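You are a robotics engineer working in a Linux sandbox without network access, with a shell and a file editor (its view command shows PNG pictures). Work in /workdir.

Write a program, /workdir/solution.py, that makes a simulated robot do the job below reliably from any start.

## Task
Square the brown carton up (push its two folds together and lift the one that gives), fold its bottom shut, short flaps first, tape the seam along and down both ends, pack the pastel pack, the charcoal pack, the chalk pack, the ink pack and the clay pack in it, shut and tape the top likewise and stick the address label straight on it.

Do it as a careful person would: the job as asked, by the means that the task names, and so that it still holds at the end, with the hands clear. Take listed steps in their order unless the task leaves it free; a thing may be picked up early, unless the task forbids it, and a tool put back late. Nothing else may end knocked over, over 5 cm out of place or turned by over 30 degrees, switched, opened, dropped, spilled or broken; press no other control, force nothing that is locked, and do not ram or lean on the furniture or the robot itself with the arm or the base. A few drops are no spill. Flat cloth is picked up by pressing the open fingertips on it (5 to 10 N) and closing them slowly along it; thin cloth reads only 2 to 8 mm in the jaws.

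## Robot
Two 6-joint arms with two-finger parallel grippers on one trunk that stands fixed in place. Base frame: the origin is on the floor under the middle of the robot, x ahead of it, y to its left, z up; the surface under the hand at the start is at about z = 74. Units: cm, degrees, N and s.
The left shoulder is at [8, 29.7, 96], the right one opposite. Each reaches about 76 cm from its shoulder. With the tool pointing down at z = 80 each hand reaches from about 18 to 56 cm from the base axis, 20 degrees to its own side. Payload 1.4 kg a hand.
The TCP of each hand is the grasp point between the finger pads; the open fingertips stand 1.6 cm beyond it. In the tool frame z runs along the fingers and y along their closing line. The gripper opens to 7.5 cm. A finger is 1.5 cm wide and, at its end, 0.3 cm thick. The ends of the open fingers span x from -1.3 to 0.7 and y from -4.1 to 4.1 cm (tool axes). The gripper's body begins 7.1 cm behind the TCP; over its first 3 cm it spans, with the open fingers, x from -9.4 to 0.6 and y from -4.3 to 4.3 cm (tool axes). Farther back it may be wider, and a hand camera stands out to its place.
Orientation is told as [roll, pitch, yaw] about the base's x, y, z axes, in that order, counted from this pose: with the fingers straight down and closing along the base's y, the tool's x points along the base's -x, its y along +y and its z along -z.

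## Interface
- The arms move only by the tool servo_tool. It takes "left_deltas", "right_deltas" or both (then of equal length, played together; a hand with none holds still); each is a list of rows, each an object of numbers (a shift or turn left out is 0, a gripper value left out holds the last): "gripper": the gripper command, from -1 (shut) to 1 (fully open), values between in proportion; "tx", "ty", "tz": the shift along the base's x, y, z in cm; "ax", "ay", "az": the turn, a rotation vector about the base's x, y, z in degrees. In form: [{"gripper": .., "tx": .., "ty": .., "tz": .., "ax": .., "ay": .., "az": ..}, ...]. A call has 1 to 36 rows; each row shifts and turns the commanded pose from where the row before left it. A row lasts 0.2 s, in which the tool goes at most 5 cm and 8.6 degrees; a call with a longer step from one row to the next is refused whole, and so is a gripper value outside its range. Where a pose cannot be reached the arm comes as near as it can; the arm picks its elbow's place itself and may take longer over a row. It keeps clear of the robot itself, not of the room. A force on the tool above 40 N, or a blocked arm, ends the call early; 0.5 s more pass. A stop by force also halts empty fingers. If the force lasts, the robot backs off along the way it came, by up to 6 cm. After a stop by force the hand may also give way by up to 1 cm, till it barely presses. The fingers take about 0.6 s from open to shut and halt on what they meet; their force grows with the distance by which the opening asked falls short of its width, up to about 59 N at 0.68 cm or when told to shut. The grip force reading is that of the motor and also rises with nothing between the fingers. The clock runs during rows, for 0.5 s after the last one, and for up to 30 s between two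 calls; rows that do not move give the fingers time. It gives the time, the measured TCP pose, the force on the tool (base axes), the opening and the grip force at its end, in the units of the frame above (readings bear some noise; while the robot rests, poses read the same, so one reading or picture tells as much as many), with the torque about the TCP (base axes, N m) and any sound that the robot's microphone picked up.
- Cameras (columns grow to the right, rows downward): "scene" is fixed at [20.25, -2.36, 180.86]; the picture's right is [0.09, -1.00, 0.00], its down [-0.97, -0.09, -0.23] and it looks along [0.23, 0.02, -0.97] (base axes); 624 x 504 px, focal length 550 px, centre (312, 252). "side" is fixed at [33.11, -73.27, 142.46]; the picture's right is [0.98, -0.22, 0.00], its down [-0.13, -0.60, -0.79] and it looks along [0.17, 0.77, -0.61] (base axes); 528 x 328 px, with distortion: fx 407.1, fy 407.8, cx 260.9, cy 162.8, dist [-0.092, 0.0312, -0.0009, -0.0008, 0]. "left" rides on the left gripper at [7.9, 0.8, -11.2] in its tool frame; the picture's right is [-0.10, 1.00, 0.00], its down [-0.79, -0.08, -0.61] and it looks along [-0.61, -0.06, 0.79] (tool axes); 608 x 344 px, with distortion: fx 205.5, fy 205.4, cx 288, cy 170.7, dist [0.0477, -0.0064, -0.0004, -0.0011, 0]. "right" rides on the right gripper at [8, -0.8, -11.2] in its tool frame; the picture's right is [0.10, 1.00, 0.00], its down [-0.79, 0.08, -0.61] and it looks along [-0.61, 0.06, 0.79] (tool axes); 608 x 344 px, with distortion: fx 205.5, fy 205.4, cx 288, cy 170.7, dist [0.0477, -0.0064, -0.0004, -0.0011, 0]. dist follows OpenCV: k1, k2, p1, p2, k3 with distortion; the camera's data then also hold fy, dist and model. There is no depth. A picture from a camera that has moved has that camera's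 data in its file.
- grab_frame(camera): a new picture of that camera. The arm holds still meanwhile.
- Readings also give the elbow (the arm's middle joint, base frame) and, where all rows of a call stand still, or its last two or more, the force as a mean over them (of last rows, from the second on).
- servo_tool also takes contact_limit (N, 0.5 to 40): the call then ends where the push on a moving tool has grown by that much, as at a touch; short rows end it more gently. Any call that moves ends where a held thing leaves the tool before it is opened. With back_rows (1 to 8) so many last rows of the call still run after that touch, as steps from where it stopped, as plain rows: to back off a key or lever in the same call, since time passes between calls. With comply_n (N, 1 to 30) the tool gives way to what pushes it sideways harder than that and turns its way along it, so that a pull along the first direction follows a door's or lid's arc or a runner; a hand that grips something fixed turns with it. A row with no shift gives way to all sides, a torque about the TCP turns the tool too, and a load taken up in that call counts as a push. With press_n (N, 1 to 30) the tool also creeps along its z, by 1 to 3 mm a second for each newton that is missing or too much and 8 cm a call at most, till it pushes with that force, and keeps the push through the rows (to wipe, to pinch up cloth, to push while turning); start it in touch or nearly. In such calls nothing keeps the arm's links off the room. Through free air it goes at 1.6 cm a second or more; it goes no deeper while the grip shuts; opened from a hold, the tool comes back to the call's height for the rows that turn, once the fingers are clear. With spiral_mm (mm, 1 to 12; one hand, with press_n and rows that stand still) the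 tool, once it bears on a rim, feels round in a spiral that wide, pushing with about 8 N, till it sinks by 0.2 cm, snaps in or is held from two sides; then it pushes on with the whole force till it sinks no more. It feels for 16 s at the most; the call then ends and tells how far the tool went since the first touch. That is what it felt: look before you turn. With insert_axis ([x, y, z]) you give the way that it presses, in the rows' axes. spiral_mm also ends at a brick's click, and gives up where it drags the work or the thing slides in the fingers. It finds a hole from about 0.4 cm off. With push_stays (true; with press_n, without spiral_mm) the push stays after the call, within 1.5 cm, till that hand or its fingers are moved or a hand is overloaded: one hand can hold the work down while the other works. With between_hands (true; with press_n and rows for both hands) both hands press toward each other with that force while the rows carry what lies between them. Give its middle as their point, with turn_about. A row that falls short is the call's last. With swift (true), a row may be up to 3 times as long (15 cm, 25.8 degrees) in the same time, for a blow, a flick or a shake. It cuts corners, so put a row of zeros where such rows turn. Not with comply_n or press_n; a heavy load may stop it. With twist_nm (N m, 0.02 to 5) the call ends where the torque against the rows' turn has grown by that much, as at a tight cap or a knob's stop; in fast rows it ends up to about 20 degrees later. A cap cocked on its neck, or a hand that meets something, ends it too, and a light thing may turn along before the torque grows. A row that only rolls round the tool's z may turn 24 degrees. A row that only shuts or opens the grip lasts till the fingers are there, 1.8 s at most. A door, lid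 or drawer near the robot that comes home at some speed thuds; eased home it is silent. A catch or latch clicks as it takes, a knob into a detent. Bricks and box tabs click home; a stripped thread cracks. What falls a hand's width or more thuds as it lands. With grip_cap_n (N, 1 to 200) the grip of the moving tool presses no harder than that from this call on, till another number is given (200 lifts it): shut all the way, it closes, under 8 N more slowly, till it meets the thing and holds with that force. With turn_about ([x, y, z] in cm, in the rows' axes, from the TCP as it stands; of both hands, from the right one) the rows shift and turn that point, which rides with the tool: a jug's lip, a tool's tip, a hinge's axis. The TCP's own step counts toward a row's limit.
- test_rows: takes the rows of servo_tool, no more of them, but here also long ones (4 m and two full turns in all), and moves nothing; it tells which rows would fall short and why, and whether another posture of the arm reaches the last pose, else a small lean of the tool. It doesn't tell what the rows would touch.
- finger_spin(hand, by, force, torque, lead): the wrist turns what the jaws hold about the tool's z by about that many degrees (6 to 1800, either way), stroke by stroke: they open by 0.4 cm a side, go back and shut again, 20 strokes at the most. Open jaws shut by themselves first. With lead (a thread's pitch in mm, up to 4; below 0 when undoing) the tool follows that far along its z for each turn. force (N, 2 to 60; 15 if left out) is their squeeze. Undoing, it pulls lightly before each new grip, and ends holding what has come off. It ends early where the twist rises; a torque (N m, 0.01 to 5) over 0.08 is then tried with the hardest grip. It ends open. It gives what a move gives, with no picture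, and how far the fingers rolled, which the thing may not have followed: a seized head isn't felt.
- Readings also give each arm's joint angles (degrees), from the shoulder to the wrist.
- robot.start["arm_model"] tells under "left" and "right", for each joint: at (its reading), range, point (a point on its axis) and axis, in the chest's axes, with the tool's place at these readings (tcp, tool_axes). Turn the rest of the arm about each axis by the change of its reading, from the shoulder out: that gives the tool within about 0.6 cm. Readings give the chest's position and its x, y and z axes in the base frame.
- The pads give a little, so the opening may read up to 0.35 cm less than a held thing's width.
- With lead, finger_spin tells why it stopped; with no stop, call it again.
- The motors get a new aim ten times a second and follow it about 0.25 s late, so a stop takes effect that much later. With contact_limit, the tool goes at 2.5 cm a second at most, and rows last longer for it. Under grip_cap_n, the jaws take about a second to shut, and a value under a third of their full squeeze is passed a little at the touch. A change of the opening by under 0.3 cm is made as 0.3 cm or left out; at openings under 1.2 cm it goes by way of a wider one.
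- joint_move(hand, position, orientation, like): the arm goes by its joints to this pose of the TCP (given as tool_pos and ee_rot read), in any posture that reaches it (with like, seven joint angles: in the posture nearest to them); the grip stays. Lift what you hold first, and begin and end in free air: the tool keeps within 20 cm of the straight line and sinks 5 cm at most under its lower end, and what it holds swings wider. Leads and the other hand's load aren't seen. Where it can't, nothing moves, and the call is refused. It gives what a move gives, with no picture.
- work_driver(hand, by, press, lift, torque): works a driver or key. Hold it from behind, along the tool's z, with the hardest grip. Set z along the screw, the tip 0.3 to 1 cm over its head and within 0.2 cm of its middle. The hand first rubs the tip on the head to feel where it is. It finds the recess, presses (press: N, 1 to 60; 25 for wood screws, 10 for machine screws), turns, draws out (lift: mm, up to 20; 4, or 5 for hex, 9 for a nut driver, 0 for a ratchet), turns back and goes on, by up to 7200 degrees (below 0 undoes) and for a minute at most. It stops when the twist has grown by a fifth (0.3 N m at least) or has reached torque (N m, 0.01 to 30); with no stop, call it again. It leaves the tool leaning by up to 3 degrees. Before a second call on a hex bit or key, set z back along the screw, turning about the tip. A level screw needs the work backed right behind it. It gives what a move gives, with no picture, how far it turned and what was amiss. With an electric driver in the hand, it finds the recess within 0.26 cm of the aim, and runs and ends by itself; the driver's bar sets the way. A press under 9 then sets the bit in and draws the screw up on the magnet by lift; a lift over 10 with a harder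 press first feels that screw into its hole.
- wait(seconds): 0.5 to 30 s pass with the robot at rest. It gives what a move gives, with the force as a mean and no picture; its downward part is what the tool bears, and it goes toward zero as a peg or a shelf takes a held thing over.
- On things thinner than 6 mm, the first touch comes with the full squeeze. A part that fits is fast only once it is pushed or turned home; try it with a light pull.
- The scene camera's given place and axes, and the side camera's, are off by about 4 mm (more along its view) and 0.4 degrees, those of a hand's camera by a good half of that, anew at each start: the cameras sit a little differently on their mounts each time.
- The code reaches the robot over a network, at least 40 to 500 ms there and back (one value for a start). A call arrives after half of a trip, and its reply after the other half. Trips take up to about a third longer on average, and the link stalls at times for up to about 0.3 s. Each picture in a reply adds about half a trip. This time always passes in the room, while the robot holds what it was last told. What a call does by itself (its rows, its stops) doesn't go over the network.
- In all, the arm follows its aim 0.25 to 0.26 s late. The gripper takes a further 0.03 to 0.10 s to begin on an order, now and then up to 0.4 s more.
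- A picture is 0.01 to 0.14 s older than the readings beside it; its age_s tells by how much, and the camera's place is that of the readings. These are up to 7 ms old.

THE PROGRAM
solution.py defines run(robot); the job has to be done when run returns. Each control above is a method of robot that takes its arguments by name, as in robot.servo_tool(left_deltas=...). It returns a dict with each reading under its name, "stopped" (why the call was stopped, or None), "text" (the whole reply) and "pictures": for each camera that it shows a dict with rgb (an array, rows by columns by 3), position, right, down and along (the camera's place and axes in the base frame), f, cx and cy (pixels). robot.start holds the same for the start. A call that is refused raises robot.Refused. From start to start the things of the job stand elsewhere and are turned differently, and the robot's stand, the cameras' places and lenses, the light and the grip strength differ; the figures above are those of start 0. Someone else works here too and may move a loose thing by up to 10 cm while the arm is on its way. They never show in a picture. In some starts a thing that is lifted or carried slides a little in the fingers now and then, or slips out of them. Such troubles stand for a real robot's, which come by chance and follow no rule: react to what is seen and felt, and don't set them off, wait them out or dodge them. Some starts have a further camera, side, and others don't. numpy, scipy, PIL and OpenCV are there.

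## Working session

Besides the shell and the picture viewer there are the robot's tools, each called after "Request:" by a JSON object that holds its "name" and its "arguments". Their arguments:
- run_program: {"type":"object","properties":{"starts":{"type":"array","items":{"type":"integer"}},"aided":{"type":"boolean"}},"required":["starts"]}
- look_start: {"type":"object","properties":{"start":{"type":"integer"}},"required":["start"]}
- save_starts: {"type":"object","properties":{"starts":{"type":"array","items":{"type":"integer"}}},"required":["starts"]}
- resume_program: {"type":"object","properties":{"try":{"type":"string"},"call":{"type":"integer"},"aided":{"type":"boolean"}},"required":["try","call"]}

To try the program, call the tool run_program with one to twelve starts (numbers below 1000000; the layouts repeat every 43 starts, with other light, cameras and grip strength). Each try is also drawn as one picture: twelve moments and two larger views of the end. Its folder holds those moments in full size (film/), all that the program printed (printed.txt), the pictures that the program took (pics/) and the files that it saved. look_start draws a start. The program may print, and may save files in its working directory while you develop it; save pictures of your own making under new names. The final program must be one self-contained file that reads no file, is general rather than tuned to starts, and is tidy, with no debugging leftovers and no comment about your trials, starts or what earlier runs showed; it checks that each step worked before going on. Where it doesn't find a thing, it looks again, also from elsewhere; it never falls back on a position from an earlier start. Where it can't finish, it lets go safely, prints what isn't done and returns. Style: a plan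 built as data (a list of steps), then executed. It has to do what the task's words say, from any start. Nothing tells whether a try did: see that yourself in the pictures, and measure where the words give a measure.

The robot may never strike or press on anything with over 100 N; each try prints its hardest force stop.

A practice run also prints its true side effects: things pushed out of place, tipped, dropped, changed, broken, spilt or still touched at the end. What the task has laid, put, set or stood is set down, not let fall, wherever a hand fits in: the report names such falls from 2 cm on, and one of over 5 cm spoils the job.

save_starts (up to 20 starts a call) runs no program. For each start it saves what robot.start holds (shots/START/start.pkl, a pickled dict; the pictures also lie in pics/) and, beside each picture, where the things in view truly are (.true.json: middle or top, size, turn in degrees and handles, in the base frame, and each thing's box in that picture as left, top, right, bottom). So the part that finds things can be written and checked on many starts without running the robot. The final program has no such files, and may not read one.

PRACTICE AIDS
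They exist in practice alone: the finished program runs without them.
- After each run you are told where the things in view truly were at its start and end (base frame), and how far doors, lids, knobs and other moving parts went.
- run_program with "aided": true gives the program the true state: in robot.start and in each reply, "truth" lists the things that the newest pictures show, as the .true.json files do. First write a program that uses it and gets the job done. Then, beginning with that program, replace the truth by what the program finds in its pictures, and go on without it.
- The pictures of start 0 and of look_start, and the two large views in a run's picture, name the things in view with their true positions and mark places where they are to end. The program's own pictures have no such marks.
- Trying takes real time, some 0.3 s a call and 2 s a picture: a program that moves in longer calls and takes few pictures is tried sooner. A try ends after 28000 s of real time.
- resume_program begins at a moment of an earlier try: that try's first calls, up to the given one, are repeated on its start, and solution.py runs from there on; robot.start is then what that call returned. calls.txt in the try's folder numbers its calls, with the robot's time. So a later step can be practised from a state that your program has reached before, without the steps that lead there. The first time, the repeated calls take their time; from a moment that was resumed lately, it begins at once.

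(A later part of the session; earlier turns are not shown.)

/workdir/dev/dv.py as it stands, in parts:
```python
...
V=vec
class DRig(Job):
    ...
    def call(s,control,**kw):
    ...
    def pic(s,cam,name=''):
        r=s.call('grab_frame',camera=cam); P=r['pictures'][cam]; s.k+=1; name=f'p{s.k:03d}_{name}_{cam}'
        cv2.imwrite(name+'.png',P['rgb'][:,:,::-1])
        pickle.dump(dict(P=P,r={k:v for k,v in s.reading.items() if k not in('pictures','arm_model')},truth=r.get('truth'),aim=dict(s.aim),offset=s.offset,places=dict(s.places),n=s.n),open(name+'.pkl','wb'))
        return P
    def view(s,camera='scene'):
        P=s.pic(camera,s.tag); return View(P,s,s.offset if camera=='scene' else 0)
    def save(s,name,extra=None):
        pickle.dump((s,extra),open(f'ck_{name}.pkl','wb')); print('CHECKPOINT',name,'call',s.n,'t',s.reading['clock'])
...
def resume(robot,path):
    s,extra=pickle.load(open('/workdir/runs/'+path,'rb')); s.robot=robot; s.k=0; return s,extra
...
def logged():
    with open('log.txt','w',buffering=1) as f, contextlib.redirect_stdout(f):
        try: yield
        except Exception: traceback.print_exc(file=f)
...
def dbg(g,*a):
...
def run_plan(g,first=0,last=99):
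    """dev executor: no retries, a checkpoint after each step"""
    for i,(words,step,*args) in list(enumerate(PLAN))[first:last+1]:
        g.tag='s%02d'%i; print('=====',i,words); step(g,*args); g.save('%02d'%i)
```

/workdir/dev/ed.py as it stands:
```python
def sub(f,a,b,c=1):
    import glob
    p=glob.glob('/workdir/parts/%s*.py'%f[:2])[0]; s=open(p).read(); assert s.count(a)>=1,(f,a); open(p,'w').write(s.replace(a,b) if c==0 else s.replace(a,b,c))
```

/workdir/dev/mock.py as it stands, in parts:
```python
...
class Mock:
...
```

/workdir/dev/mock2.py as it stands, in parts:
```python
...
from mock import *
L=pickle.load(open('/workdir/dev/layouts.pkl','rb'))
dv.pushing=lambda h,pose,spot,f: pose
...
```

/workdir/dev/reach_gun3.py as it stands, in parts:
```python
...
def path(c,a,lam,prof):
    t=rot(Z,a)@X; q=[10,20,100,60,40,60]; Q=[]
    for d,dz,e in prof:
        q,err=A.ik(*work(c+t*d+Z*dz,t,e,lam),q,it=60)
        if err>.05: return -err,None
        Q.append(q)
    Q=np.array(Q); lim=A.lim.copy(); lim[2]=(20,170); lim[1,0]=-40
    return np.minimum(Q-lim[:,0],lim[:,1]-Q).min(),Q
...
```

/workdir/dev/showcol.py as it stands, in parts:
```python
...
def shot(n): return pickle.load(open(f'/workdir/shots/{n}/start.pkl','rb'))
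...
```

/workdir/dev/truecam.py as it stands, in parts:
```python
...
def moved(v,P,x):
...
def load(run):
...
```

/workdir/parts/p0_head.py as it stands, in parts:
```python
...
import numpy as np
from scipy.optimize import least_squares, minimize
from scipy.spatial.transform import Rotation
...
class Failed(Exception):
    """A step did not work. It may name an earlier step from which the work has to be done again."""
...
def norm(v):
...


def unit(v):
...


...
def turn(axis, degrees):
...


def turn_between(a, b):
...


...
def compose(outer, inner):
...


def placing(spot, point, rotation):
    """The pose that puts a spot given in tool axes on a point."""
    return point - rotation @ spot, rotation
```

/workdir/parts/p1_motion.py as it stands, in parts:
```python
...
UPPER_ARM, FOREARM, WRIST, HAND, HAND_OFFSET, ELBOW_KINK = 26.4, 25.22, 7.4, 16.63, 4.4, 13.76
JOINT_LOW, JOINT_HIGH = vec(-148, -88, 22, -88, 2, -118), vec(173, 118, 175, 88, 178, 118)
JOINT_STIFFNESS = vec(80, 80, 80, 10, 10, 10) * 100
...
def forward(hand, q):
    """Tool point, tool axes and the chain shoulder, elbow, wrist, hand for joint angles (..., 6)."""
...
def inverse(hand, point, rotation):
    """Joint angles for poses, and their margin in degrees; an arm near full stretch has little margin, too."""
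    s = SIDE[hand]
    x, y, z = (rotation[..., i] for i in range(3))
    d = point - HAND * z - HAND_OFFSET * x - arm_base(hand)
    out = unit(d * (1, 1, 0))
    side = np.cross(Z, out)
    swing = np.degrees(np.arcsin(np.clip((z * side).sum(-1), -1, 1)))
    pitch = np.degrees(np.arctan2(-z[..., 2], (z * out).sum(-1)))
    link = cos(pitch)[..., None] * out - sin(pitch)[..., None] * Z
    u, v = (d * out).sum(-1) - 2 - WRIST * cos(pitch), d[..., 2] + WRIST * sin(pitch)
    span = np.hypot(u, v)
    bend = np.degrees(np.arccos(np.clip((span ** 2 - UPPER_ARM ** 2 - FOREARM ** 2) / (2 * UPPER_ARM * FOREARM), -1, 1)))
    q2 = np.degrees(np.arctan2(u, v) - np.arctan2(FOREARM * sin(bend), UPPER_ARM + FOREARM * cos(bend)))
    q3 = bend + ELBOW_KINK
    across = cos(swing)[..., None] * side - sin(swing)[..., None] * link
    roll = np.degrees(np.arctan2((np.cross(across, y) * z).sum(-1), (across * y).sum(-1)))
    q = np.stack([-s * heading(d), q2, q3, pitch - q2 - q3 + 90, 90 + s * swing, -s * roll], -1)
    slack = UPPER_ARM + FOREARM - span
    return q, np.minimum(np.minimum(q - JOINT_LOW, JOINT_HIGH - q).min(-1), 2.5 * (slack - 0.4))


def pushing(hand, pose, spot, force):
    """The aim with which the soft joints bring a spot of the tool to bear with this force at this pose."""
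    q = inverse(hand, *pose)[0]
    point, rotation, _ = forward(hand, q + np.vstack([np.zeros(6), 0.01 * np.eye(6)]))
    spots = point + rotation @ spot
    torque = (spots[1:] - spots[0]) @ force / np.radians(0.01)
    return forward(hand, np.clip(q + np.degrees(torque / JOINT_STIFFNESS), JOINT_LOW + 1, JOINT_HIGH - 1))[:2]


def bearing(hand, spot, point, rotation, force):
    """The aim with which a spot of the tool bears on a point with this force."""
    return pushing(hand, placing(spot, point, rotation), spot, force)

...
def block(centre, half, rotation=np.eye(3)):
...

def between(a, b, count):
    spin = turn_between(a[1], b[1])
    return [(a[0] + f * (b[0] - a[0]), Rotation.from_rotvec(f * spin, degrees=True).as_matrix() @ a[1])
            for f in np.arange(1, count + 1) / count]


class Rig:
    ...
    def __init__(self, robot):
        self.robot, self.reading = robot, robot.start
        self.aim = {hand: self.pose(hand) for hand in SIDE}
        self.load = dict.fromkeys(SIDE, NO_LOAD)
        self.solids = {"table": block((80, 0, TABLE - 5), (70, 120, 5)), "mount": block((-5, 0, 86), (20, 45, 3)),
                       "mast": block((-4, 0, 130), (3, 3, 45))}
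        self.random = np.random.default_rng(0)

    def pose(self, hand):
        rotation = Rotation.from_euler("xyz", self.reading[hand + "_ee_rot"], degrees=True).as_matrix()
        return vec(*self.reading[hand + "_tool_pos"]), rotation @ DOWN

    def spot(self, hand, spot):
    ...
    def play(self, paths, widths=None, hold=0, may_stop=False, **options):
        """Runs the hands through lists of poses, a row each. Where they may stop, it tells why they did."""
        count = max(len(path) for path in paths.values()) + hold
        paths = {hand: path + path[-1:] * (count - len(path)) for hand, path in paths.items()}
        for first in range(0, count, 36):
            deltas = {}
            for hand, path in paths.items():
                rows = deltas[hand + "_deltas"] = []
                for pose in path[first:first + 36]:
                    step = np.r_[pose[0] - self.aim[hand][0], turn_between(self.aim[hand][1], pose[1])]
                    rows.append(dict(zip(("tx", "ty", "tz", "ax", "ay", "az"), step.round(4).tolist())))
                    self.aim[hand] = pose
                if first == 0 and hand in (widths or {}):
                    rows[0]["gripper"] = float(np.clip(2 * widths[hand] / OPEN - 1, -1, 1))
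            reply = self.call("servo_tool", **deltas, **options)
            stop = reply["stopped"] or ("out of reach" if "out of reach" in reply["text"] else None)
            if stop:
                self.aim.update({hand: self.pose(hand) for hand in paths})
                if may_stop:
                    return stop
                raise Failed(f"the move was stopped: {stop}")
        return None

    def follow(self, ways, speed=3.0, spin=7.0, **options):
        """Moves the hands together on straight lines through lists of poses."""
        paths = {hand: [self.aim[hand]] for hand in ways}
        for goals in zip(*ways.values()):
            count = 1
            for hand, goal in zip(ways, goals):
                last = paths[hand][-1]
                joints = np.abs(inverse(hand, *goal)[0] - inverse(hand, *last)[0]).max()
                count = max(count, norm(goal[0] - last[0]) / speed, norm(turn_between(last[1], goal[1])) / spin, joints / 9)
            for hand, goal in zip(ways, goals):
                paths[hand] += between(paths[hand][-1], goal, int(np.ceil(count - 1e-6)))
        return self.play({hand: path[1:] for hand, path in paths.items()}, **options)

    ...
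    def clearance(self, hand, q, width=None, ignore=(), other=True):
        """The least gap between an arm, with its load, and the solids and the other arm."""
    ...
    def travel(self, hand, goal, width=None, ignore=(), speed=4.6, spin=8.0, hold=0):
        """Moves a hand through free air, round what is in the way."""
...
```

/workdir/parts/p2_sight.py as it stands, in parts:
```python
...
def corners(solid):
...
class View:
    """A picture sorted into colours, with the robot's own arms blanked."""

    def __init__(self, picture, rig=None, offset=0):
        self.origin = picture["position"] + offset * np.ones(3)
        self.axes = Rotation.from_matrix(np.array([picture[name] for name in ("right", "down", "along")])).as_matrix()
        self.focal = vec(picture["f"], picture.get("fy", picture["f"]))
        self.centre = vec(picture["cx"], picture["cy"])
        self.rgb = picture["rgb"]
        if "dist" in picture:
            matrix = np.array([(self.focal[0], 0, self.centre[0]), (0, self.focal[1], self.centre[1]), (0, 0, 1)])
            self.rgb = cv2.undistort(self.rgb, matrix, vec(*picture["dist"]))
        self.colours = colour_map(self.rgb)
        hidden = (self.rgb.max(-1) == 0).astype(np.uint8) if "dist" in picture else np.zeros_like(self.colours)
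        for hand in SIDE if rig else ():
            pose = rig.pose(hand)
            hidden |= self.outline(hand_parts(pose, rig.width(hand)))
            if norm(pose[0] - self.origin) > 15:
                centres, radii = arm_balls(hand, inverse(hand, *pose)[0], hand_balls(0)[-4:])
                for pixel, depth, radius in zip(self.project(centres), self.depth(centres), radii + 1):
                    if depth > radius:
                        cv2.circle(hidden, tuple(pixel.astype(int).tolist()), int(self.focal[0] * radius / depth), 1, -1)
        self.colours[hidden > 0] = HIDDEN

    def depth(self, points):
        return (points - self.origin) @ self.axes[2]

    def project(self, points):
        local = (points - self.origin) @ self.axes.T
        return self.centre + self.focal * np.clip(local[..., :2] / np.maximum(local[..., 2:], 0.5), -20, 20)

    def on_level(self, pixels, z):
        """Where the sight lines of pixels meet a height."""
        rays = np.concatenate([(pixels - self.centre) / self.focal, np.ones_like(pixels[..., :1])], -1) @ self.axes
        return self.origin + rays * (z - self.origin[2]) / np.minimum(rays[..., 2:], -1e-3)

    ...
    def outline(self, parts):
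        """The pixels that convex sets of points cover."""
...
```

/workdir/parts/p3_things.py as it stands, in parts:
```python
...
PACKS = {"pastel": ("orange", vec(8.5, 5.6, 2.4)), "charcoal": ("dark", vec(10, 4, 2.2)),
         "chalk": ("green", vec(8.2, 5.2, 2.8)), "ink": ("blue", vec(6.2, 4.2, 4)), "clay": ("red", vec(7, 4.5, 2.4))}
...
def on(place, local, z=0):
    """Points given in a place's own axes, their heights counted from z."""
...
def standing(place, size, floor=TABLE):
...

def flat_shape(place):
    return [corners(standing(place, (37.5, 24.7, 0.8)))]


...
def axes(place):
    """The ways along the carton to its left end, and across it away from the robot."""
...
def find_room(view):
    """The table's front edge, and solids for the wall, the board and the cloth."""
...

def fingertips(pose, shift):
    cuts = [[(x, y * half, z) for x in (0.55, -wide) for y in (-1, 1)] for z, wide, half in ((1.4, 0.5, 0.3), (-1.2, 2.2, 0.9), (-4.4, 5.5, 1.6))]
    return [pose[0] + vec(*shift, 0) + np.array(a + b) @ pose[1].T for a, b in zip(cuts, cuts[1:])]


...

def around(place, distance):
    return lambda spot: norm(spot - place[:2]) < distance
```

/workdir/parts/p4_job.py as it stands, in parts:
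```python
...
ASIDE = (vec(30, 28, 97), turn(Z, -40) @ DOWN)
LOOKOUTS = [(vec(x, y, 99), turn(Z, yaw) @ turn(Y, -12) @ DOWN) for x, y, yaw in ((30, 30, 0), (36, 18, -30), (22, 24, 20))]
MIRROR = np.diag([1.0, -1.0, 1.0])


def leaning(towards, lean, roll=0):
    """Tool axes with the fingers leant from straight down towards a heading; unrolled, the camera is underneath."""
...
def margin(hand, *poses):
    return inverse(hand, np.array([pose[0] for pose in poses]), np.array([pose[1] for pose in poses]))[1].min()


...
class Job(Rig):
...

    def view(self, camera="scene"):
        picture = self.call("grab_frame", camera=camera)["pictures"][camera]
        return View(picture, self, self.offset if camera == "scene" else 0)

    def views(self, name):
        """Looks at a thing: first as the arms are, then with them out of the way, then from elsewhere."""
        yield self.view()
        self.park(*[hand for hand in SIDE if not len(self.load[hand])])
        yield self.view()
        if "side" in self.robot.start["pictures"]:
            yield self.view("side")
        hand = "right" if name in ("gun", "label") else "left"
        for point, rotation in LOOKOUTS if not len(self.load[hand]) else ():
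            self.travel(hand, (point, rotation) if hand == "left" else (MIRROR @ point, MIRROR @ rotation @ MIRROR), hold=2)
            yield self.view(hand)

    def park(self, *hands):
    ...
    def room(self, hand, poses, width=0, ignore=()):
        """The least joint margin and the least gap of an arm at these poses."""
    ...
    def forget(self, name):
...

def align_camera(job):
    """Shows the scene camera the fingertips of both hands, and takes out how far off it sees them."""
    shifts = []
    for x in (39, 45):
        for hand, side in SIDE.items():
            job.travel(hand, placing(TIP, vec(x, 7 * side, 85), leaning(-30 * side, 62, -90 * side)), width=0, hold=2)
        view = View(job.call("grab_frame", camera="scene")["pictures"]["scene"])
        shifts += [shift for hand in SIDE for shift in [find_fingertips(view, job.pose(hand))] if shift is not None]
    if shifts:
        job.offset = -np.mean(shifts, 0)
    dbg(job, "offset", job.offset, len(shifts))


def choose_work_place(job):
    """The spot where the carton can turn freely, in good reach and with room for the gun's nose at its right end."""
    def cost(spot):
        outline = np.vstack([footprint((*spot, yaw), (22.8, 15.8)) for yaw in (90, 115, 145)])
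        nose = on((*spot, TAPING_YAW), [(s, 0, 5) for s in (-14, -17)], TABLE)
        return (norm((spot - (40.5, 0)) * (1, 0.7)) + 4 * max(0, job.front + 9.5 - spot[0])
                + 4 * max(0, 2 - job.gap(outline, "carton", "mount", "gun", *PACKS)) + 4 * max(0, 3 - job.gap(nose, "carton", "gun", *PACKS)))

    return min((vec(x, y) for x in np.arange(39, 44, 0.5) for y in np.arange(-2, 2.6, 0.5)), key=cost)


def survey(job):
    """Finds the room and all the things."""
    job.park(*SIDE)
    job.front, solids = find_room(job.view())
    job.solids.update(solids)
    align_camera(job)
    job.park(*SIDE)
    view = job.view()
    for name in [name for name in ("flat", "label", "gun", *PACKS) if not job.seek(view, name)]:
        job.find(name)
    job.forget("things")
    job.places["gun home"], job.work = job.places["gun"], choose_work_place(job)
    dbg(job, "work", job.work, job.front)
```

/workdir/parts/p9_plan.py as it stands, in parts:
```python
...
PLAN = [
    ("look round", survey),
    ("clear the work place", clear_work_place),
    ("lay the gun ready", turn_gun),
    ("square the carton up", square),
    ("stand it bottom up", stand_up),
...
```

```bash
cd /workdir/dev; export OMP_NUM_THREADS=1; cp -r ../parts ../dev/parts_086
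python - <<'E'
from ed import sub
sub('p1','vec(-148, -88, 22, -88, 2, -118)','vec(-148, -88, 27, -88, 2, -118)')
sub('p1','''    bend = np.degrees(np.arccos(np.clip((span ** 2 - UPPER_ARM ** 2 - FOREARM ** 2) / (2 * UPPER_ARM * FOREARM), -1, 1)))''',
'''    bend = np.degrees(np.arccos(np.clip((span ** 2 - UPPER_ARM ** 2 - FOREARM ** 2) / (2 * UPPER_ARM * FOREARM), -1, cos(14.5))))''')
sub('p1','''    return q, np.minimum(np.minimum(q - JOINT_LOW, JOINT_HIGH - q).min(-1), 2.5 * (slack - 0.4))
''','''    return q, np.minimum(np.minimum(q - JOINT_LOW, JOINT_HIGH - q).min(-1), 2.5 * (slack - 0.4))


def stacked(poses):
    return np.array([pose[0] for pose in poses]), np.array([pose[1] for pose in poses])


def commands(hand, poses, bias):
    """What to ask of an arm whose joints lie so far off their readings; at a joint's limit, the tool's turn gives way."""
    points, rotations = stacked(poses)
    for _ in range(3):
        q = np.clip(inverse(hand, points, rotations)[0] - bias, JOINT_LOW + 1, JOINT_HIGH - 1)
        rotations = forward(hand, q + bias)[1]
    return list(zip(*forward(hand, q)[:2]))
''')
sub('p1','''        self.aim = {hand: self.pose(hand) for hand in SIDE}
''','''        self.bias = dict.fromkeys(SIDE, np.zeros(6))
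        self.aim, self.asked = ({hand: self.read_pose(hand) for hand in SIDE} for _ in range(2))
''')
sub('p1','''    def pose(self, hand):
        rotation = Rotation.from_euler("xyz", self.reading[hand + "_ee_rot"], degrees=True).as_matrix()
        return vec(*self.reading[hand + "_tool_pos"]), rotation @ DOWN
''','''    def read_pose(self, hand):
        rotation = Rotation.from_euler("xyz", self.reading[hand + "_ee_rot"], degrees=True).as_matrix()
        return vec(*self.reading[hand + "_tool_pos"]), rotation @ DOWN

    def corrected(self, hand, pose):
        return forward(hand, inverse(hand, *pose)[0] + self.bias[hand])[:2]

    def pose(self, hand):
        return self.corrected(hand, self.read_pose(hand))
''')
sub('p1','''                for pose in path[first:first + 36]:
                    step = np.r_[pose[0] - self.aim[hand][0], turn_between(self.aim[hand][1], pose[1])]
                    rows.append(dict(zip(("tx", "ty", "tz", "ax", "ay", "az"), step.round(4).tolist())))
                    self.aim[hand] = pose
''','''                for pose in commands(hand, path[first:first + 36], self.bias[hand]):
                    shift, spin = pose[0] - self.asked[hand][0], turn_between(self.asked[hand][1], pose[1])
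                    share = 1 / max(1, norm(shift) / 4.95, norm(spin) / 8.5)
                    rows.append(dict(zip(("tx", "ty", "tz", "ax", "ay", "az"), (share * np.r_[shift, spin]).round(4).tolist())))
                    self.asked[hand] = part_way(self.asked[hand], pose, share)
                self.aim[hand] = path[-1]
''')
sub('p1','''                self.aim.update({hand: self.pose(hand) for hand in paths})
''','''                for hand in paths:
                    self.aim[hand], self.asked[hand] = self.pose(hand), self.read_pose(hand)
''')
sub('p1','''def between(a, b, count):
    spin = turn_between(a[1], b[1])
    return [(a[0] + f * (b[0] - a[0]), Rotation.from_rotvec(f * spin, degrees=True).as_matrix() @ a[1])
            for f in np.arange(1, count + 1) / count]
''','''def part_way(a, b, share):
    return a[0] + share * (b[0] - a[0]), Rotation.from_rotvec(share * turn_between(a[1], b[1]), degrees=True).as_matrix() @ a[1]
''')
sub('p1','''                paths[hand] += between(paths[hand][-1], goal, int(np.ceil(count - 1e-6)))''','''                last = paths[hand][-1]
                paths[hand] += [part_way(last, goal, share) for share in np.linspace(0, 1, int(count + 1.9999))[1:]]''')
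sub('p0','''def placing(''','''def undo(pose):
    return -pose[0] @ pose[1], pose[1].T


def placing(''')
sub('p0','from scipy.optimize','from scipy.ndimage import distance_transform_edt, map_coordinates\nfrom scipy.optimize')
# views
sub('p2','''    def __init__(self, picture, rig=None, offset=0):
        self.origin = picture["position"] + offset * np.ones(3)
        self.axes = Rotation.from_matrix(np.array([picture[name] for name in ("right", "down", "along")])).as_matrix()
''','''    def __init__(self, picture, rig=None, correction=(0, np.eye(3))):
        rotation = Rotation.from_matrix(np.array([picture[name] for name in ("right", "down", "along")]).T).as_matrix()
        self.origin, self.axes = compose(correction, (vec(*picture["position"]), rotation))
''')
sub('p2','return (points - self.origin) @ self.axes[2]','return (points - self.origin) @ self.axes[:, 2]')
sub('p2','local = (points - self.origin) @ self.axes.T','local = (points - self.origin) @ self.axes')
sub('p2','np.ones_like(pixels[..., :1])], -1) @ self.axes','np.ones_like(pixels[..., :1])], -1) @ self.axes.T')
sub('p3','''def flat_shape(place):
    return [corners(standing(place, (37.5, 24.7, 0.8)))]
''','''def flat_panels(place):
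    panels = ((7.5, 22, 25.3, 0.2), (-11, 15, 24.5, 0.4), (11, 15, 24.5, 0.8), (-7.5, 22, 25.3, 1.1))
    return [block(on(place, (s, 0, up), TABLE), (long / 2, wide / 2, 0.18), turn(Z, place[2])) for s, long, wide, up in panels]


def flat_shape(place):
    return [corners(panel) for panel in flat_panels(place)]
''')
s=open('../parts/p3_things.py').read(); a=s.index('def fingertips('); b=s.index('def around(')
open('../parts/p3_things.py','w').write(s[:a]+s[b:])
sub('p4','''        return View(picture, self, self.offset if camera == "scene" else 0)
''','''        return View(picture, self, self.correction(camera))

    def correction(self, camera):
        if camera in SIDE:
            return compose(self.pose(camera), undo(self.read_pose(camera)))
        return self.offset * (camera == "scene"), np.eye(3)
''')
sub('p4','return inverse(hand, np.array([pose[0] for pose in poses]), np.array([pose[1] for pose in poses]))[1].min()','return inverse(hand, *stacked(poses))[1].min()')
sub('p4','inverse(hand, np.array([pose[0] for pose in poses]), np.array([pose[1] for pose in poses]))','inverse(hand, *stacked(poses))')
s=open('../parts/p4_job.py').read(); a=s.index('def align_camera('); b=s.index('def choose_work_place(')
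new='''class Sighting:
    """A hand camera's picture, which tells how far the outlines of things on the mat lie from where they should."""

    def __init__(self, hand, pose, view):
        self.hand, self.view, self.q = hand, view, inverse(hand, *pose)[0]
        self.mount, self.points = compose(undo(pose), (view.origin, view.axes)), np.zeros((0, 3))
        mat, hidden = (view.colours == COLOURS.index("mat")).astype(np.uint8), view.colours == HIDDEN
        mat = cv2.morphologyEx(cv2.morphologyEx(mat, cv2.MORPH_OPEN, np.ones((3, 3))), cv2.MORPH_CLOSE, np.ones((3, 3)))
        hidden[[0, -1]] = hidden[:, [0, -1]] = True
        mat = mat[tuple(distance_transform_edt(hidden, return_indices=True)[1])] > 0
        self.inside = cv2.GaussianBlur(np.where(mat, distance_transform_edt(mat) - 0.5, 0.5 - distance_transform_edt(~mat)), (0, 0), 1)
        self.free = distance_transform_edt(~hidden)

    def sample(self, image):
        return map_coordinates(image, self.view.project(self.points).T[::-1], order=1, mode="nearest")

    def misses(self, bias, offset):
        camera = compose(forward(self.hand, self.q + bias), self.mount)
        self.view.origin, self.view.axes = camera[0] - vec(*offset, 0), camera[1]
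        return self.sample(self.inside)

    def choose(self, solids, within):
        """Takes the points on the outline of the solids that are in plain view and near the mat's border."""
        parts = [corners(solid) for solid in solids]
        self.points = np.vstack([np.linspace(part[i], part[i ^ bit], int(norm(part[i] - part[i ^ bit]) / 1.2) + 2)[1:-1]
                                 for part in parts for i in range(8) for bit in (1, 2, 4) if i & bit])
        rim = self.sample(distance_transform_edt(self.view.outline(parts))) < 1.1
        self.points = self.points[rim & (self.sample(self.free) > 3) & (self.view.depth(self.points) > 3)]
        count = len(self.points)
        self.points = self.points[abs(self.sample(self.inside)) < within]
        return count


def fit_bias(sightings, flat, packs):
    """How far the joints of both arms and the scene camera's places are off, and how well that fits."""
    def misses(values):
        return [each.misses(values[:6] if each.hand == "left" else values[6:12], values[12:]) for each in sightings]

    values, spread = np.zeros(14), np.r_[np.tile((1.2, 1.2, 1.2, 2.2, 2.2, 2.2), 2), 0.7, 0.7]
    for solids, within in ((flat, 60), (flat, 24), (flat + packs, 10), (flat + packs, 4)):
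        misses(values)
        count = sum(each.choose(solids, within) for each in sightings)
        values = least_squares(lambda v: np.r_[np.arcsinh(np.concatenate(misses(v)) * 6 / within), 3 * v / spread], values, xtol=1e-3).x
    return values, (abs(np.concatenate(misses(values))) < 2).sum() / max(count, 300)


def calibrate(job):
    """Looks at the things with both hands in several postures, and so learns where the hands truly are."""
    sightings = []
    for hand in SIDE:
        for pose in lookouts(hand):
            job.travel(hand, pose, width=0, hold=2)
            picture = job.picture(hand)
            sightings.append(Sighting(hand, job.read_pose(hand), View(picture, job)))
        job.park(hand)
    values, fit = fit_bias(sightings, flat_panels(job.places["flat"]), [job.solids[name] for name in PACKS if name in job.places])
    dbg(job, "bias", values, 100 * fit)
    if fit < 0.55 or job.moved("flat", 0.8):
        raise Failed("the hands' pictures do not agree with the scene camera's")
    job.bias, job.offset = {"left": values[:6], "right": values[6:12]}, job.offset + vec(*values[12:], 0)
    job.aim = {hand: job.corrected(hand, job.asked[hand]) for hand in SIDE}


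'''
open('../parts/p4_job.py','w').write(s[:a]+new+s[b:])
sub('p4','''        picture = self.call("grab_frame", camera=camera)["pictures"][camera]
        return View(picture, self, self.correction(camera))
''','''        return View(self.picture(camera), self, self.correction(camera))
''')
sub('p4','''    def view(self, camera="scene"):''','''    def picture(self, camera):
        return self.call("grab_frame", camera=camera)["pictures"][camera]

    def view(self, camera="scene"):''')
sub('p4','''        for point, rotation in LOOKOUTS if not len(self.load[hand]) else ():
            self.travel(hand, (point, rotation) if hand == "left" else (MIRROR @ point, MIRROR @ rotation @ MIRROR), hold=2)
''','''        for pose in lookouts(hand) if not len(self.load[hand]) else ():
            self.travel(hand, pose, hold=2)
''')
s=open('dv.py').read()
s=s.replace('''    def view(s,camera='scene'):
        P=s.pic(camera,s.tag); return View(P,s,s.offset if camera=='scene' else 0)
''','''    def picture(s,camera): return s.pic(camera,s.tag)
''').replace("offset=s.offset,","offset=s.offset,bias=s.bias,")
open('dv.py','w').write(s)
E
grep -n "between(" ../parts/*.py | grep -v turn_between; cat mock.py | head -40
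```

```text
"""kinematic stand-in for the robot: checks row limits, reach and arm-arm gaps"""
from showcol import *
class Mock:
    class Refused(Exception): pass
    def __init__(s,n,pic=None):
        s.S=shot(n); s.start=s.S; g=Rig(s); s.P={h:g.pose(h) for h in SIDE}; s.w={h:7.5 for h in SIDE}; s.t=0; s.pic=pic; s.calls=0; s.min={}; s.held={}; s.job=None; s.notes=[]
    def reply(s,text='',**k):
        r=dict(clock=round(s.t,1),stopped=None,text=text,truth=[],**k)
        for h in SIDE:
            r.update({h+'_tool_pos':list(s.P[h][0]),h+'_ee_rot':list(Rotation.from_matrix(s.P[h][1]@DOWN.T).as_euler('xyz',degrees=True)),h+'_width':max(s.w[h],s.held.get(h,0)),h+'_force':[0,0,0],h+'_finger_force':0})
        return r
    def wait(s,seconds): s.t+=seconds; return s.reply()
    def grab_frame(s,camera):
        s.t+=0.4; return s.reply(pictures={camera:s.pic if s.pic and camera=='scene' else s.S['pictures'][camera]})
    def servo_tool(s,left_deltas=None,right_deltas=None,**k):
        D={h:d for h,d in(('left',left_deltas),('right',right_deltas)) if d}; n=len(next(iter(D.values()))); assert 1<=n<=36; s.t+=0.8+0.2*n; s.calls+=1
        for i in range(n):
            for h,d in D.items():
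                r=d[i]; t=V(r['tx'],r['ty'],r['tz']); a=V(r['ax'],r['ay'],r['az']); assert norm(t)<=5 and norm(a)<=8.6,(t,a)
                P=(s.P[h][0]+t,Rotation.from_rotvec(a,degrees=True).as_matrix()@s.P[h][1]); q,m=inverse(h,*P)
                if m<-0.05: s.notes.append('REACH %s %s q%s'%(h,P[0].round(),q.round())); return s.reply('out of reach')
                s.P[h]=P
                if 'gripper' in r: s.w[h]=(r['gripper']+1)*3.75
        return s.reply()
```

```bash
cd /workdir/dev; export OMP_NUM_THREADS=1; cat > lookopt.py <<'E'
from mock import *
L=pickle.load(open('layouts.pkl','rb')); rng=np.random.default_rng(0)
S=shot(10); m=Mock(10); g=Job(m); P0=S['pictures']['left']; v0=View(P0,g); mount=compose(undo(g.pose('left')),(v0.origin,v0.axes))
r=dict(S); r['left_width']=0; g.reading=r; hid=View(P0,g).colours==HIDDEN; hid[:,:100]&=v0.rgb[:,:100].max(-1)==0
def info(h,pose,n):
    v=View.__new__(View); v.focal,v.centre=v0.focal,v0.centre; v.origin,v.axes=compose(pose,mount); v.colours=np.zeros_like(v0.colours)
    so=flat_panels(L[n][2]['flat'])+[standing(L[n][2][k],PACKS[k][1]) for k in PACKS]
    v.colours[v.outline([corners(s) for s in so])>0]=2; v.colours[hid]=HIDDEN
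    s=Sighting(h,pose,v); s.choose(so,3); s.points=s.points[norm(s.points-v.origin)<60]
    if len(s.points)<5: return np.zeros((8,8))
    f=lambda x:s.misses(x[:6],x[6:]); J=np.array([(f(.1*e)-f(-.1*e))/.2 for e in np.eye(8)]).T
    return J.T@J/9
C=[]
while len(C)<140:
    a=(rng.integers(12,23)*2,rng.integers(-2,16)*2,rng.integers(44,50)*2,rng.integers(-12,12)*15,rng.integers(0,12)*5,rng.integers(-12,12)*15)
    pose=(V(*a[:3]),leaning(*a[3:]))
    if margin('left',pose)<8 or g.room('left',[pose],7.5)[1]<2.5 or (pose[1]@V(-.4,0,.9))@unit(V(42,2,74)-pose[0]-pose[1]@V(8,0,-11))<.8: continue
    C.append((a,pose))
N=[39,14,10,0,18]
I={h:np.array([[info(h,(p if h=='left' else (MIRROR@p[0],MIRROR@p[1]@MIRROR)),n) for n in N] for a,p in C]) for h in SIDE}
W=[(V(42,y,z),leaning(hd,l,ro)) for y,z,hd,l,ro in ((12,96,-75,28,90),(12,88,-75,50,0),(0,78,0,0,70),(20,76,0,0,0),(0,92,-35,40,0),(5,82,-90,42,-70),(-8,95,10,70,0))]
Jw=np.array([[(forward('left',inverse('left',*p)[0]+.1*e)[0]-p[0])/.1 for e in np.eye(6)] for p in W]); Jw=np.concatenate([Jw,-np.eye(3)[None,:2].repeat(len(W),0)],1)
pr=np.diag(1/np.r_[1.2,1.2,1.2,2.2,2.2,2.2,.7,.7]**2)
def score(ids): return sum(np.einsum('wai,nab,wbi->',Jw,np.linalg.inv(I[h][ids].sum(0)+pr),Jw) for h in SIDE)/2/len(N)/len(W)
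for k in (3,4,5):
    ids=list(range(k))
    for _ in range(3):
        for j in range(k): ids[j]=min(range(len(C)),key=lambda c:score(ids[:j]+[c]+ids[j+1:]))
    print(k,np.sqrt(score(ids)).round(3))
    for i in ids: print('  ',tuple(map(int,C[i][0])),inverse('left',*C[i][1])[0].round(),margin('left',C[i][1]).round())
E
time python lookopt.py
```

```text
3 0.228
   (40, -4, 88, -105, 40, -165) [28. 42. 86. 41. 51. 92.] 24.0
   (34, 22, 92, -120, 5, -150) [  8.  14. 103.  65.  85.  38.] 23.0
   (40, -2, 88, 30, 20, -180) [ 55.  43.  74.  61. 110. -95.] 16.0
4 0.193
   (40, -4, 88, -105, 40, -165) [28. 42. 86. 41. 51. 92.] 24.0
   (34, 22, 92, -120, 5, -150) [  8.  14. 103.  65.  85.  38.] 23.0
   (40, -2, 88, 30, 20, -180) [ 55.  43.  74.  61. 110. -95.] 16.0
   (32, 22, 90, 120, 10, -135) [ 29.  12. 112.  65.  95. -75.] 23.0
5 0.169
   (34, 22, 92, -120, 5, -150) [  8.  14. 103.  65.  85.  38.] 23.0
   (32, 22, 90, 120, 10, -135) [ 29.  12. 112.  65.  95. -75.] 23.0
   (40, -4, 88, -105, 40, -165) [28. 42. 86. 41. 51. 92.] 24.0
   (40, 16, 90, -60, 55, -150) [ -2.  12. 141.  -8.  44. 103.] 15.0
   (40, -2, 88, 30, 20, -180) [ 55.  43.  74.  61. 110. -95.] 16.0
real	0m51.855s
user	0m51.520s
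sys	0m0.119s
```

```bash
cd /workdir/dev; export OMP_NUM_THREADS=1; python - <<'E'
from ed import sub
sub('p4','''LOOKOUTS = [(vec(x, y, 99), turn(Z, yaw) @ turn(Y, -12) @ DOWN) for x, y, yaw in ((30, 30, 0), (36, 18, -30), (22, 24, 20))]
MIRROR = np.diag([1.0, -1.0, 1.0])
''','''# Joint angles, the same for both arms: high ones to search from, and unlike ones that show how far the joints are off.
LOOKOUTS = np.array([(0, 0, 82, 86, 90, 0), (25, 12, 72, 84, 90, -5), (15, -18, 100, 84, 90, 35)])
POSTURES = np.array([(29, 12, 112, 65, 95, -75), (55, 43, 74, 61, 110, -95), (8, 14, 103, 65, 85, 38),
                     (28, 42, 86, 41, 51, 92), (-2, 12, 141, -8, 44, 103)])
''')
sub('p4','''        for pose in lookouts(hand) if not len(self.load[hand]) else ():
            self.travel(hand, pose, hold=2)
            yield self.view(hand)
''','''        for q in LOOKOUTS:
            if not len(self.load[hand]) and self.clearance(hand, q) > 2:
                self.travel(hand, forward(hand, q)[:2], hold=2)
                yield self.view(hand)
''')
sub('p4','''        for pose in lookouts(hand):
            job.travel(hand, pose, width=0, hold=2)
''','''        for q in POSTURES:
            job.travel(hand, forward(hand, q)[:2], width=0, hold=2)
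''')
sub('p4','''    job.front, solids = find_room(job.view())
    job.solids.update(solids)
    align_camera(job)
    job.park(*SIDE)
    view = job.view()
    for name in''','''    view = job.view()
    job.front, solids = find_room(view)
    job.solids.update(solids)
    for name in''')
sub('p4','''    job.forget("things")
''','')
sub('p4','''    job.aim = {hand: job.corrected(hand, job.asked[hand]) for hand in SIDE}
''','''    job.aim = {hand: job.corrected(hand, job.asked[hand]) for hand in SIDE}
    job.forget("things")
''')
sub('p9','''    ("look round", survey),
''','''    ("look round", survey),
    ("learn where the hands are", calibrate),
    ("look round again", survey),
''')
from dv import *
for q in LOOKOUTS: print(forward('left',q)[0],forward('left',q)[1][:,2])
E
cat > ../solution.py <<'E'
import sys; sys.path.insert(0,'/workdir/dev')
from dv import *
def run(robot):
    with logged():
        g=DRig(robot); run_plan(g,0,2)
E
cat > t_cal.py <<'E'
from dv import *
REF={10:((0,.6,-.7,1.4,.3,-2.9),(-1.8,1.6,-1.2,2.1,-2.5,2.9)),39:((-.2,.9,-1.4,2.5,1.9,0),(1.4,-1.4,1.9,-3.3,2.4,3.5)),14:((.7,-.2,.6,-1.2,1.6,1),(-.6,1.5,-1.7,2.1,.2,-2))}
W=[(V(42,y,z),leaning(hd,l,ro)) for y,z,hd,l,ro in ((12,96,-75,28,90),(12,88,-75,50,0),(0,78,0,0,70),(20,76,0,0,0),(0,92,-35,40,0),(5,82,-90,42,-70),(-8,95,10,70,0))]
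Q=np.array([inverse('left',*p)[0] for p in W])
for n in REF:
    g,_=resume(None,'%s_start%d/ck_02.pkl'%(sys.argv[1],n))
    for h,r in zip(SIDE,REF[n]):
        a,b,c=forward(h,Q+r),forward(h,Q+g.bias[h]),forward(h,Q)
        print(n,h,'before',norm(a[0]-c[0]).round(1),'after',norm(a[0]-b[0]).round(1),'mean',(b[0]-a[0]).mean(0).round(1),'rot',np.mean([norm(turn_between(x,y)) for x,y in zip(a[1],b[1])]).round(1))
E
```

```text
[ 32.12  30.   107.33] [ 0.21 -0.   -0.98]
[ 35.1   16.85 105.93] [ 0.19 -0.09 -0.98]
[ 24.26  22.49 106.27] [ 0.23 -0.06 -0.97]
```

Request:
{"name": "run_program", "arguments": {"starts": [10,39,14], "aided": true}}

```text
start 10: the program ran to its end; ended at 62 s after 27 calls; force stops 0; side effects: none; picture: runs/088_start10/film.png
truly, at the start (base frame, cm): pastel pack middle [45.5, 27.9, 75.2], turned -41.0 degrees; brown carton inside top [46.0, 10.5, 81.8], turned -90.0 degrees; charcoal pack middle [39.3, 36.5, 75.1], turned 92.0 degrees; chalk pack middle [70.9, 8.3, 75.4], turned -44.0 degrees; ink pack middle [67.8, 23.8, 76.0], turned 157.0 degrees; clay pack middle [72.0, 36.3, 75.2], turned 91.0 degrees; address label middle [74.5, -16.0, 81.5], turned -90.0 degrees; brown carton back bottom flap middle [41.6, -4.5, 75.1], turned to 0.0 degrees (shut 90.0, open 0.0); brown carton right bottom flap middle [42.0, -8.0, 74.4], turned to -0.0 degrees (shut 90.0, open 0.0); brown carton back wall middle [50.5, -4.5, 75.1], turned to 178.0 degrees (shut 90.0, open 0.0); brown carton right wall middle [50.5, -8.0, 74.4], turned to 2.0 degrees (shut 90.0, open 0.0); brown carton front bottom flap middle [41.6, 10.5, 74.2], turned to 0.0 degrees (shut 90.0, open 0.0); brown carton left bottom flap middle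 [42.0, 14.0, 74.8], turned to 0.0 degrees (shut 90.0, open 0.0); red tape gun middle [52.4, -24.6, 76.9], turned 2.0 degrees; brown carton right top flap middle [59.0, -8.0, 74.4], turned to -0.0 degrees (shut 90.0, open 0.0); brown carton back top flap middle [59.4, -4.5, 75.1], turned to 0.0 degrees (shut 90.0, open 0.0)
truly, at the end (base frame, cm): pastel pack middle [45.5, 27.9, 75.2], turned -41.0 degrees; brown carton inside top [46.0, 10.5, 81.8], turned -90.0 degrees; charcoal pack middle [39.3, 36.5, 75.1], turned 92.0 degrees; chalk pack middle [70.9, 8.3, 75.4], turned -44.0 degrees; ink pack middle [67.8, 23.8, 76.0], turned 157.0 degrees; clay pack middle [72.0, 36.3, 75.2], turned 91.0 degrees; address label middle [74.5, -16.0, 81.5], turned -90.0 degrees; brown carton front bottom flap middle [41.6, 10.5, 74.2], turned to 0.0 degrees (shut 90.0, open 0.0); brown carton left bottom flap middle [42.0, 14.0, 74.8], turned to 0.0 degrees (shut 90.0, open 0.0); brown carton back bottom flap middle [41.6, -4.5, 75.1], turned to 0.0 degrees (shut 90.0, open 0.0); brown carton right bottom flap middle [42.0, -8.0, 74.4], turned to -0.0 degrees (shut 90.0, open 0.0)
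truly, parts that move: brown carton back bottom flap turns from 90 (shut) to 0 (open) degrees: 0 at the start, 0 to 0 on the way, 0 at the end; brown carton right bottom flap turns from 90 (shut) to 0 (open) degrees: -0 at the start, -0 to -0 on the way, -0 at the end; brown carton back wall turns from 90 (shut) to 0 (open) degrees: 178 at the start, 178 to 178 on the way, 178 at the end; brown carton right wall turns from 90 (shut) to 0 (open) degrees: 2 at the start, 2 to 2 on the way, 2 at the end; brown carton front bottom flap turns from 90 (shut) to 0 (open) degrees: 0 at the start, 0 to 0 on the way, 0 at the end; brown carton left bottom flap turns from 90 (shut) to 0 (open) degrees: 0 at the start, 0 to 0 on the way, 0 at the end; brown carton right top flap turns from 90 (shut) to 0 (open) degrees: -0 at the start, -0 to -0 on the way, -0 at the end; brown carton back top flap turns from 90 (shut) to 0 (open) degrees: 0 at the start, 0 to 0 on the way, 0 at the end

start 39: the program ran to its end; ended at 56 s after 25 calls; force stops 0; side effects: none; picture: runs/088_start39/film.png
truly, at the start (base frame, cm): brown carton middle [33.1, 3.2, 74.2], turned -80.0 degrees; pastel pack middle [41.2, 26.0, 75.2], turned -178.0 degrees; brown carton inside top [28.7, 2.5, 81.8], turned -80.0 degrees; charcoal pack middle [30.7, 37.0, 75.1], turned 94.0 degrees; chalk pack middle [55.1, 13.8, 75.4], turned -60.0 degrees; ink pack middle [63.8, 33.4, 76.0], turned -92.0 degrees; clay pack middle [63.3, 2.5, 75.2], turned -75.0 degrees; address label middle [68.5, -21.7, 81.5], turned -100.0 degrees; brown carton front bottom flap middle [24.3, 1.8, 74.2], turned to 0.0 degrees (shut 90.0, open 0.0); brown carton left bottom flap middle [24.1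, 5.3, 74.8], turned to 0.0 degrees (shut 90.0, open 0.0); brown carton back bottom flap middle [26.8, -13.0, 75.1], turned to 0.0 degrees (shut 90.0, open 0.0); brown carton left wall middle [32.5, 6.7, 74.8], turned to 2.0 degrees (shut 90.0, open 0.0); brown carton back wall middle [35.6, -11.5, 75.1], turned to 178.0 degrees (shut 90.0, open 0.0); brown carton right bottom flap middle [27.8, -16.4, 74.4], turned to -0.0 degrees (shut 90.0, open 0.0); brown carton right wall middle [36.2, -15.0, 74.4], turned to 2.0 degrees (shut 90.0, open 0.0); brown carton front top flap middle [41.8, 4.7, 74.2], turned to 0.0 degrees (shut 90.0, open 0.0)
truly, at the end (base frame, cm): brown carton middle [33.1, 3.2, 74.2], turned -80.0 degrees; pastel pack middle [41.2, 26.0, 75.2], turned -178.0 degrees; brown carton inside top [28.7, 2.5, 81.8], turned -80.0 degrees; charcoal pack middle [30.7, 37.0, 75.1], turned 94.0 degrees; chalk pack middle [55.1, 13.8, 75.4], turned -60.0 degrees; ink pack middle [63.8, 33.4, 76.0], turned -92.0 degrees; clay pack middle [63.3, 2.5, 75.2], turned -75.0 degrees; address label middle [68.5, -21.7, 81.5], turned -100.0 degrees; brown carton left bottom flap middle [24.1, 5.3, 74.8], turned to 0.0 degrees (shut 90.0, open 0.0); brown carton front bottom flap middle [24.3, 1.8, 74.2], turned to 0.0 degrees (shut 90.0, open 0.0); brown carton left wall middle [32.5, 6.7, 74.8], turned to 2.0 degrees (shut 90.0, open 0.0); brown carton back bottom flap middle [26.8, -13.0, 75.1], turned to 0.0 degrees (shut 90.0, open 0.0); brown carton left top flap middle [40.9, 8.1, 74.8], turned to 0.0 degrees (shut 90.0, open 0.0); brown carton front top flap middle [41.8, 4.7, 74.2], turned to 0.0 degrees (shut 90.0, open 0.0); brown carton right bottom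 flap middle [27.8, -16.4, 74.4], turned to -0.0 degrees (shut 90.0, open 0.0); brown carton back wall middle [35.6, -11.5, 75.1], turned to 178.0 degrees (shut 90.0, open 0.0)
truly, parts that move: brown carton front bottom flap turns from 90 (shut) to 0 (open) degrees: 0 at the start, 0 to 0 on the way, 0 at the end; brown carton left bottom flap turns from 90 (shut) to 0 (open) degrees: 0 at the start, 0 to 0 on the way, 0 at the end; brown carton back bottom flap turns from 90 (shut) to 0 (open) degrees: 0 at the start, 0 to 0 on the way, 0 at the end; brown carton left wall turns from 90 (shut) to 0 (open) degrees: 2 at the start, 2 to 2 on the way, 2 at the end; brown carton back wall turns from 90 (shut) to 0 (open) degrees: 178 at the start, 178 to 178 on the way, 178 at the end; brown carton right bottom flap turns from 90 (shut) to 0 (open) degrees: -0 at the start, -0 to -0 on the way, -0 at the end; brown carton right wall turns from 90 (shut) to 0 (open) degrees: 2 at the start, 2 to 2 on the way, 2 at the end; brown carton front top flap turns from 90 (shut) to 0 (open) degrees: 0 at the start, 0 to 0 on the way, 0 at the end

start 14: the program ran to its end; ended at 59 s after 27 calls; force stops 0; side effects: none; picture: runs/088_start14/film.png
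truly, at the start (base frame, cm): brown carton middle [40.5, 5.5, 74.2], turned -90.0 degrees; pastel pack middle [41.9, 34.0, 75.2], turned 176.0 degrees; brown carton inside top [36.0, 5.5, 81.8], turned -90.0 degrees; charcoal pack middle [29.4, 36.5, 75.1], turned -10.0 degrees; chalk pack middle [49.9, 24.0, 75.4], turned 163.0 degrees; ink pack middle [63.9, 35.6, 76.0], turned 16.0 degrees; clay pack middle [57.9, 13.8, 75.2], turned -103.0 degrees; address label middle [64.5, -21.0, 81.5], turned -90.0 degrees; brown carton back bottom flap middle [31.6, -9.5, 75.1], turned to 0.0 degrees (shut 90.0, open 0.0); brown carton front bottom flap middle [31.6, 5.5, 74.2], turned to 0.0 degrees (shut 90.0, open 0.0); brown carton back wall middle [40.5, -9.5, 75.1], turned to 178.0 degrees (shut 90.0, open 0.0); brown carton left bottom flap middle [32.0, 9.0, 74.8], turned to 0.0 degrees (shut 90.0, open 0.0); brown carton right wall middle [40.5, -13.0, 74.4], turned to 2.0 degrees (shut 90.0, open 0.0); brown carton left wall middle [40.5, 9.0, 74.8], turned to 2.0 degrees (shut 90.0, open 0.0); brown carton back top flap middle [49.4, -9.5, 75.1], turned to 0.0 degrees (shut 90.0, open 0.0); brown carton left top flap middle [49.0, 9.0, 74.8], turned to 0.0 degrees (shut 90.0, open 0.0)
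truly, at the end (base frame, cm): brown carton middle [40.5, 5.5, 74.2], turned -90.0 degrees; pastel pack middle [41.9, 34.0, 75.2], turned 176.0 degrees; brown carton inside top [36.0, 5.5, 81.8], turned -90.0 degrees; charcoal pack middle [29.4, 36.5, 75.1], turned -10.0 degrees; chalk pack middle [49.9, 24.0, 75.4], turned 163.0 degrees; ink pack middle [63.9, 35.6, 76.0], turned 16.0 degrees; clay pack middle [57.9, 13.8, 75.2], turned -103.0 degrees; address label middle [64.5, -21.0, 81.5], turned -90.0 degrees; brown carton left bottom flap middle [32.0, 9.0, 74.8], turned to 0.0 degrees (shut 90.0, open 0.0); brown carton front bottom flap middle [31.6, 5.5, 74.2], turned to 0.0 degrees (shut 90.0, open 0.0); brown carton back bottom flap middle [31.6, -9.5, 75.1], turned to 0.0 degrees (shut 90.0, open 0.0); brown carton left wall middle [40.5, 9.0, 74.8], turned to 2.0 degrees (shut 90.0, open 0.0); brown carton back wall middle [40.5, -9.5, 75.1], turned to 178.0 degrees (shut 90.0, open 0.0); red tape gun middle [42.4, -29.6, 76.9], turned 2.0 degrees; yellow t-shirt middle [48.1, -52.9, 77.2], its own corners (two of the hem, then the upper outer ends) [[48.9, -64.4, 74.2], [51.4, -50.5, 74.1], [43.4, -51.8, 74.1], [50.9, -56.8, 76.3]], the middle of its top edge [47.0, -60.9, 77.8], 20% lying open; brown carton right wall middle [40.5, -13.0, 74.4], turned to 2.0 degrees (shut 90.0, open 0.0)
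truly, parts that move: brown carton back bottom flap turns from 90 (shut) to 0 (open) degrees: 0 at the start, 0 to 0 on the way, 0 at the end; brown carton front bottom flap turns from 90 (shut) to 0 (open) degrees: 0 at the start, 0 to 0 on the way, 0 at the end; brown carton back wall turns from 90 (shut) to 0 (open) degrees: 178 at the start, 178 to 178 on the way, 178 at the end; brown carton left bottom flap turns from 90 (shut) to 0 (open) degrees: 0 at the start, 0 to 0 on the way, 0 at the end; brown carton right wall turns from 90 (shut) to 0 (open) degrees: 2 at the start, 2 to 2 on the way, 2 at the end; brown carton left wall turns from 90 (shut) to 0 (open) degrees: 2 at the start, 2 to 2 on the way, 2 at the end; brown carton back top flap turns from 90 (shut) to 0 (open) degrees: 0 at the start, 0 to 0 on the way, 0 at the end; brown carton left top flap turns from 90 (shut) to 0 (open) degrees: 0 at the start, 0 to 0 on the way, 0 at the end
```

```bash
cd /workdir/dev; export OMP_NUM_THREADS=1; for s in 10 39 14; do awk '/===== 1/{p=1} p' ../runs/088_start$s/log.txt | sed 's/seek \([a-z]*\) .*err/\1/; s/^\[[0-9]* t[0-9]*\]//' | tr '\n' ';' | cut -c1-900; echo; done; python t_cal.py 088
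```

```text
===== 1 learn where the hands are; bias [-1.5  1.1 -1.   2.5 -0.7 -3.3 -0.7  1.6  0.2  0.1 -2.3  4.3 -0.7  0.8] 62.5 ; flat [-0.1  0.1  0. ];CHECKPOINT 01 call 26 t 60.3;===== 2 look round again; flat [-0.8  0.9  0. ]; label [-0.7  1.   0. ]; gun [-0.8  1.   0.2]; pastel [-0.8  0.8  1.1]; charcoal [-0.6  1.1 -0.1]; chalk [-0.7  0.9  0.5]; ink [-0.7  1.1  1.7]; clay [-0.5  1.  -0.1]; work [42.  0.] 32.2 ;CHECKPOINT 02 call 27 t 60.3;

===== 1 learn where the hands are; bias [ 0.1 -1.7  0.7  1.7  1.6  0.9  0.7 -0.1  1.  -3.6  1.9  2.4  0.5  0. ] 47.4 ;Traceback (most recent call last):;  File "/workdir/dev/dv.py", line 63, in logged;    try: yield;         ^^^^^;  File "solution.py", line 5, in run;    g=DRig(robot); run_plan(g,0,2);                   ~~~~~~~~^^^^^^^;  File "/workdir/dev/dv.py", line 107, in run_plan;    g.tag='s%02d'%i; print('=====',i,words); step(g,*args); g.save('%02d'%i);                                             ~~~~^^^^^^^^^;  File "/workdir/parts/p4_job.py", line 199, in calibrate;    raise Failed("the hands' pictures do not agree with the scene camera's");dv.Failed: the hands' pictures do not agree with the scene camera's;

===== 1 learn where the hands are; bias [ 1.4 -0.3  0.4 -0.4  1.6  1.4 -0.2 -0.5  1.7  0.1  0.6 -1.  -0.5 -1. ] 66.0 ; flat [-0.2  0.6 -0.1];CHECKPOINT 01 call 26 t 57.3;===== 2 look round again; flat [-0.7 -0.4 -0.5]; label [-0.9 -0.4 -0.1]; gun [-0.9 -0.3  0.3]; pastel [-0.4 -0.2 -1.6]; charcoal [-0.5 -0.2  0.7]; chalk [-0.5 -0.4  0.3]; ink [-0.4 -0.5  0.1]; clay [-0.6 -0.5  1. ]; work [40.5  0. ] 21.7 ;CHECKPOINT 02 call 27 t 57.3;

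10 left before [0.2 0.3 0.4 0.5 0.5 0.5 0.5] after [0.8 0.8 1.1 0.8 1.1 0.9 1.3] mean [ 0.2  0.9 -0.3] rot 1.7
10 right before [1.  0.7 1.3 0.7 1.1 0.7 1.8] after [0.8 0.9 1.1 0.9 1.  1.  1.1] mean [-0.5  0.7 -0.5] rot 0.7Traceback (most recent call last):
  File "/workdir/dev/t_cal.py", line 6, in <module>
    g,_=resume(None,'%s_start%d/ck_02.pkl'%(sys.argv[1],n))
        ~~~~~~^^^^^^^^^^^^^^^^^^^^^^^^^^^^^^^^^^^^^^^^^^^^^
  File "/workdir/dev/dv.py", line 58, in resume
    s,extra=pickle.load(open('/workdir/runs/'+path,'rb')); s.robot=robot; s.k=0; return s,extra
                        ~~~~^^^^^^^^^^^^^^^^^^^^^^^^^^^^
FileNotFoundError: [Errno 2] No such file or directory: '/workdir/runs/088_start39/ck_02.pkl'
```

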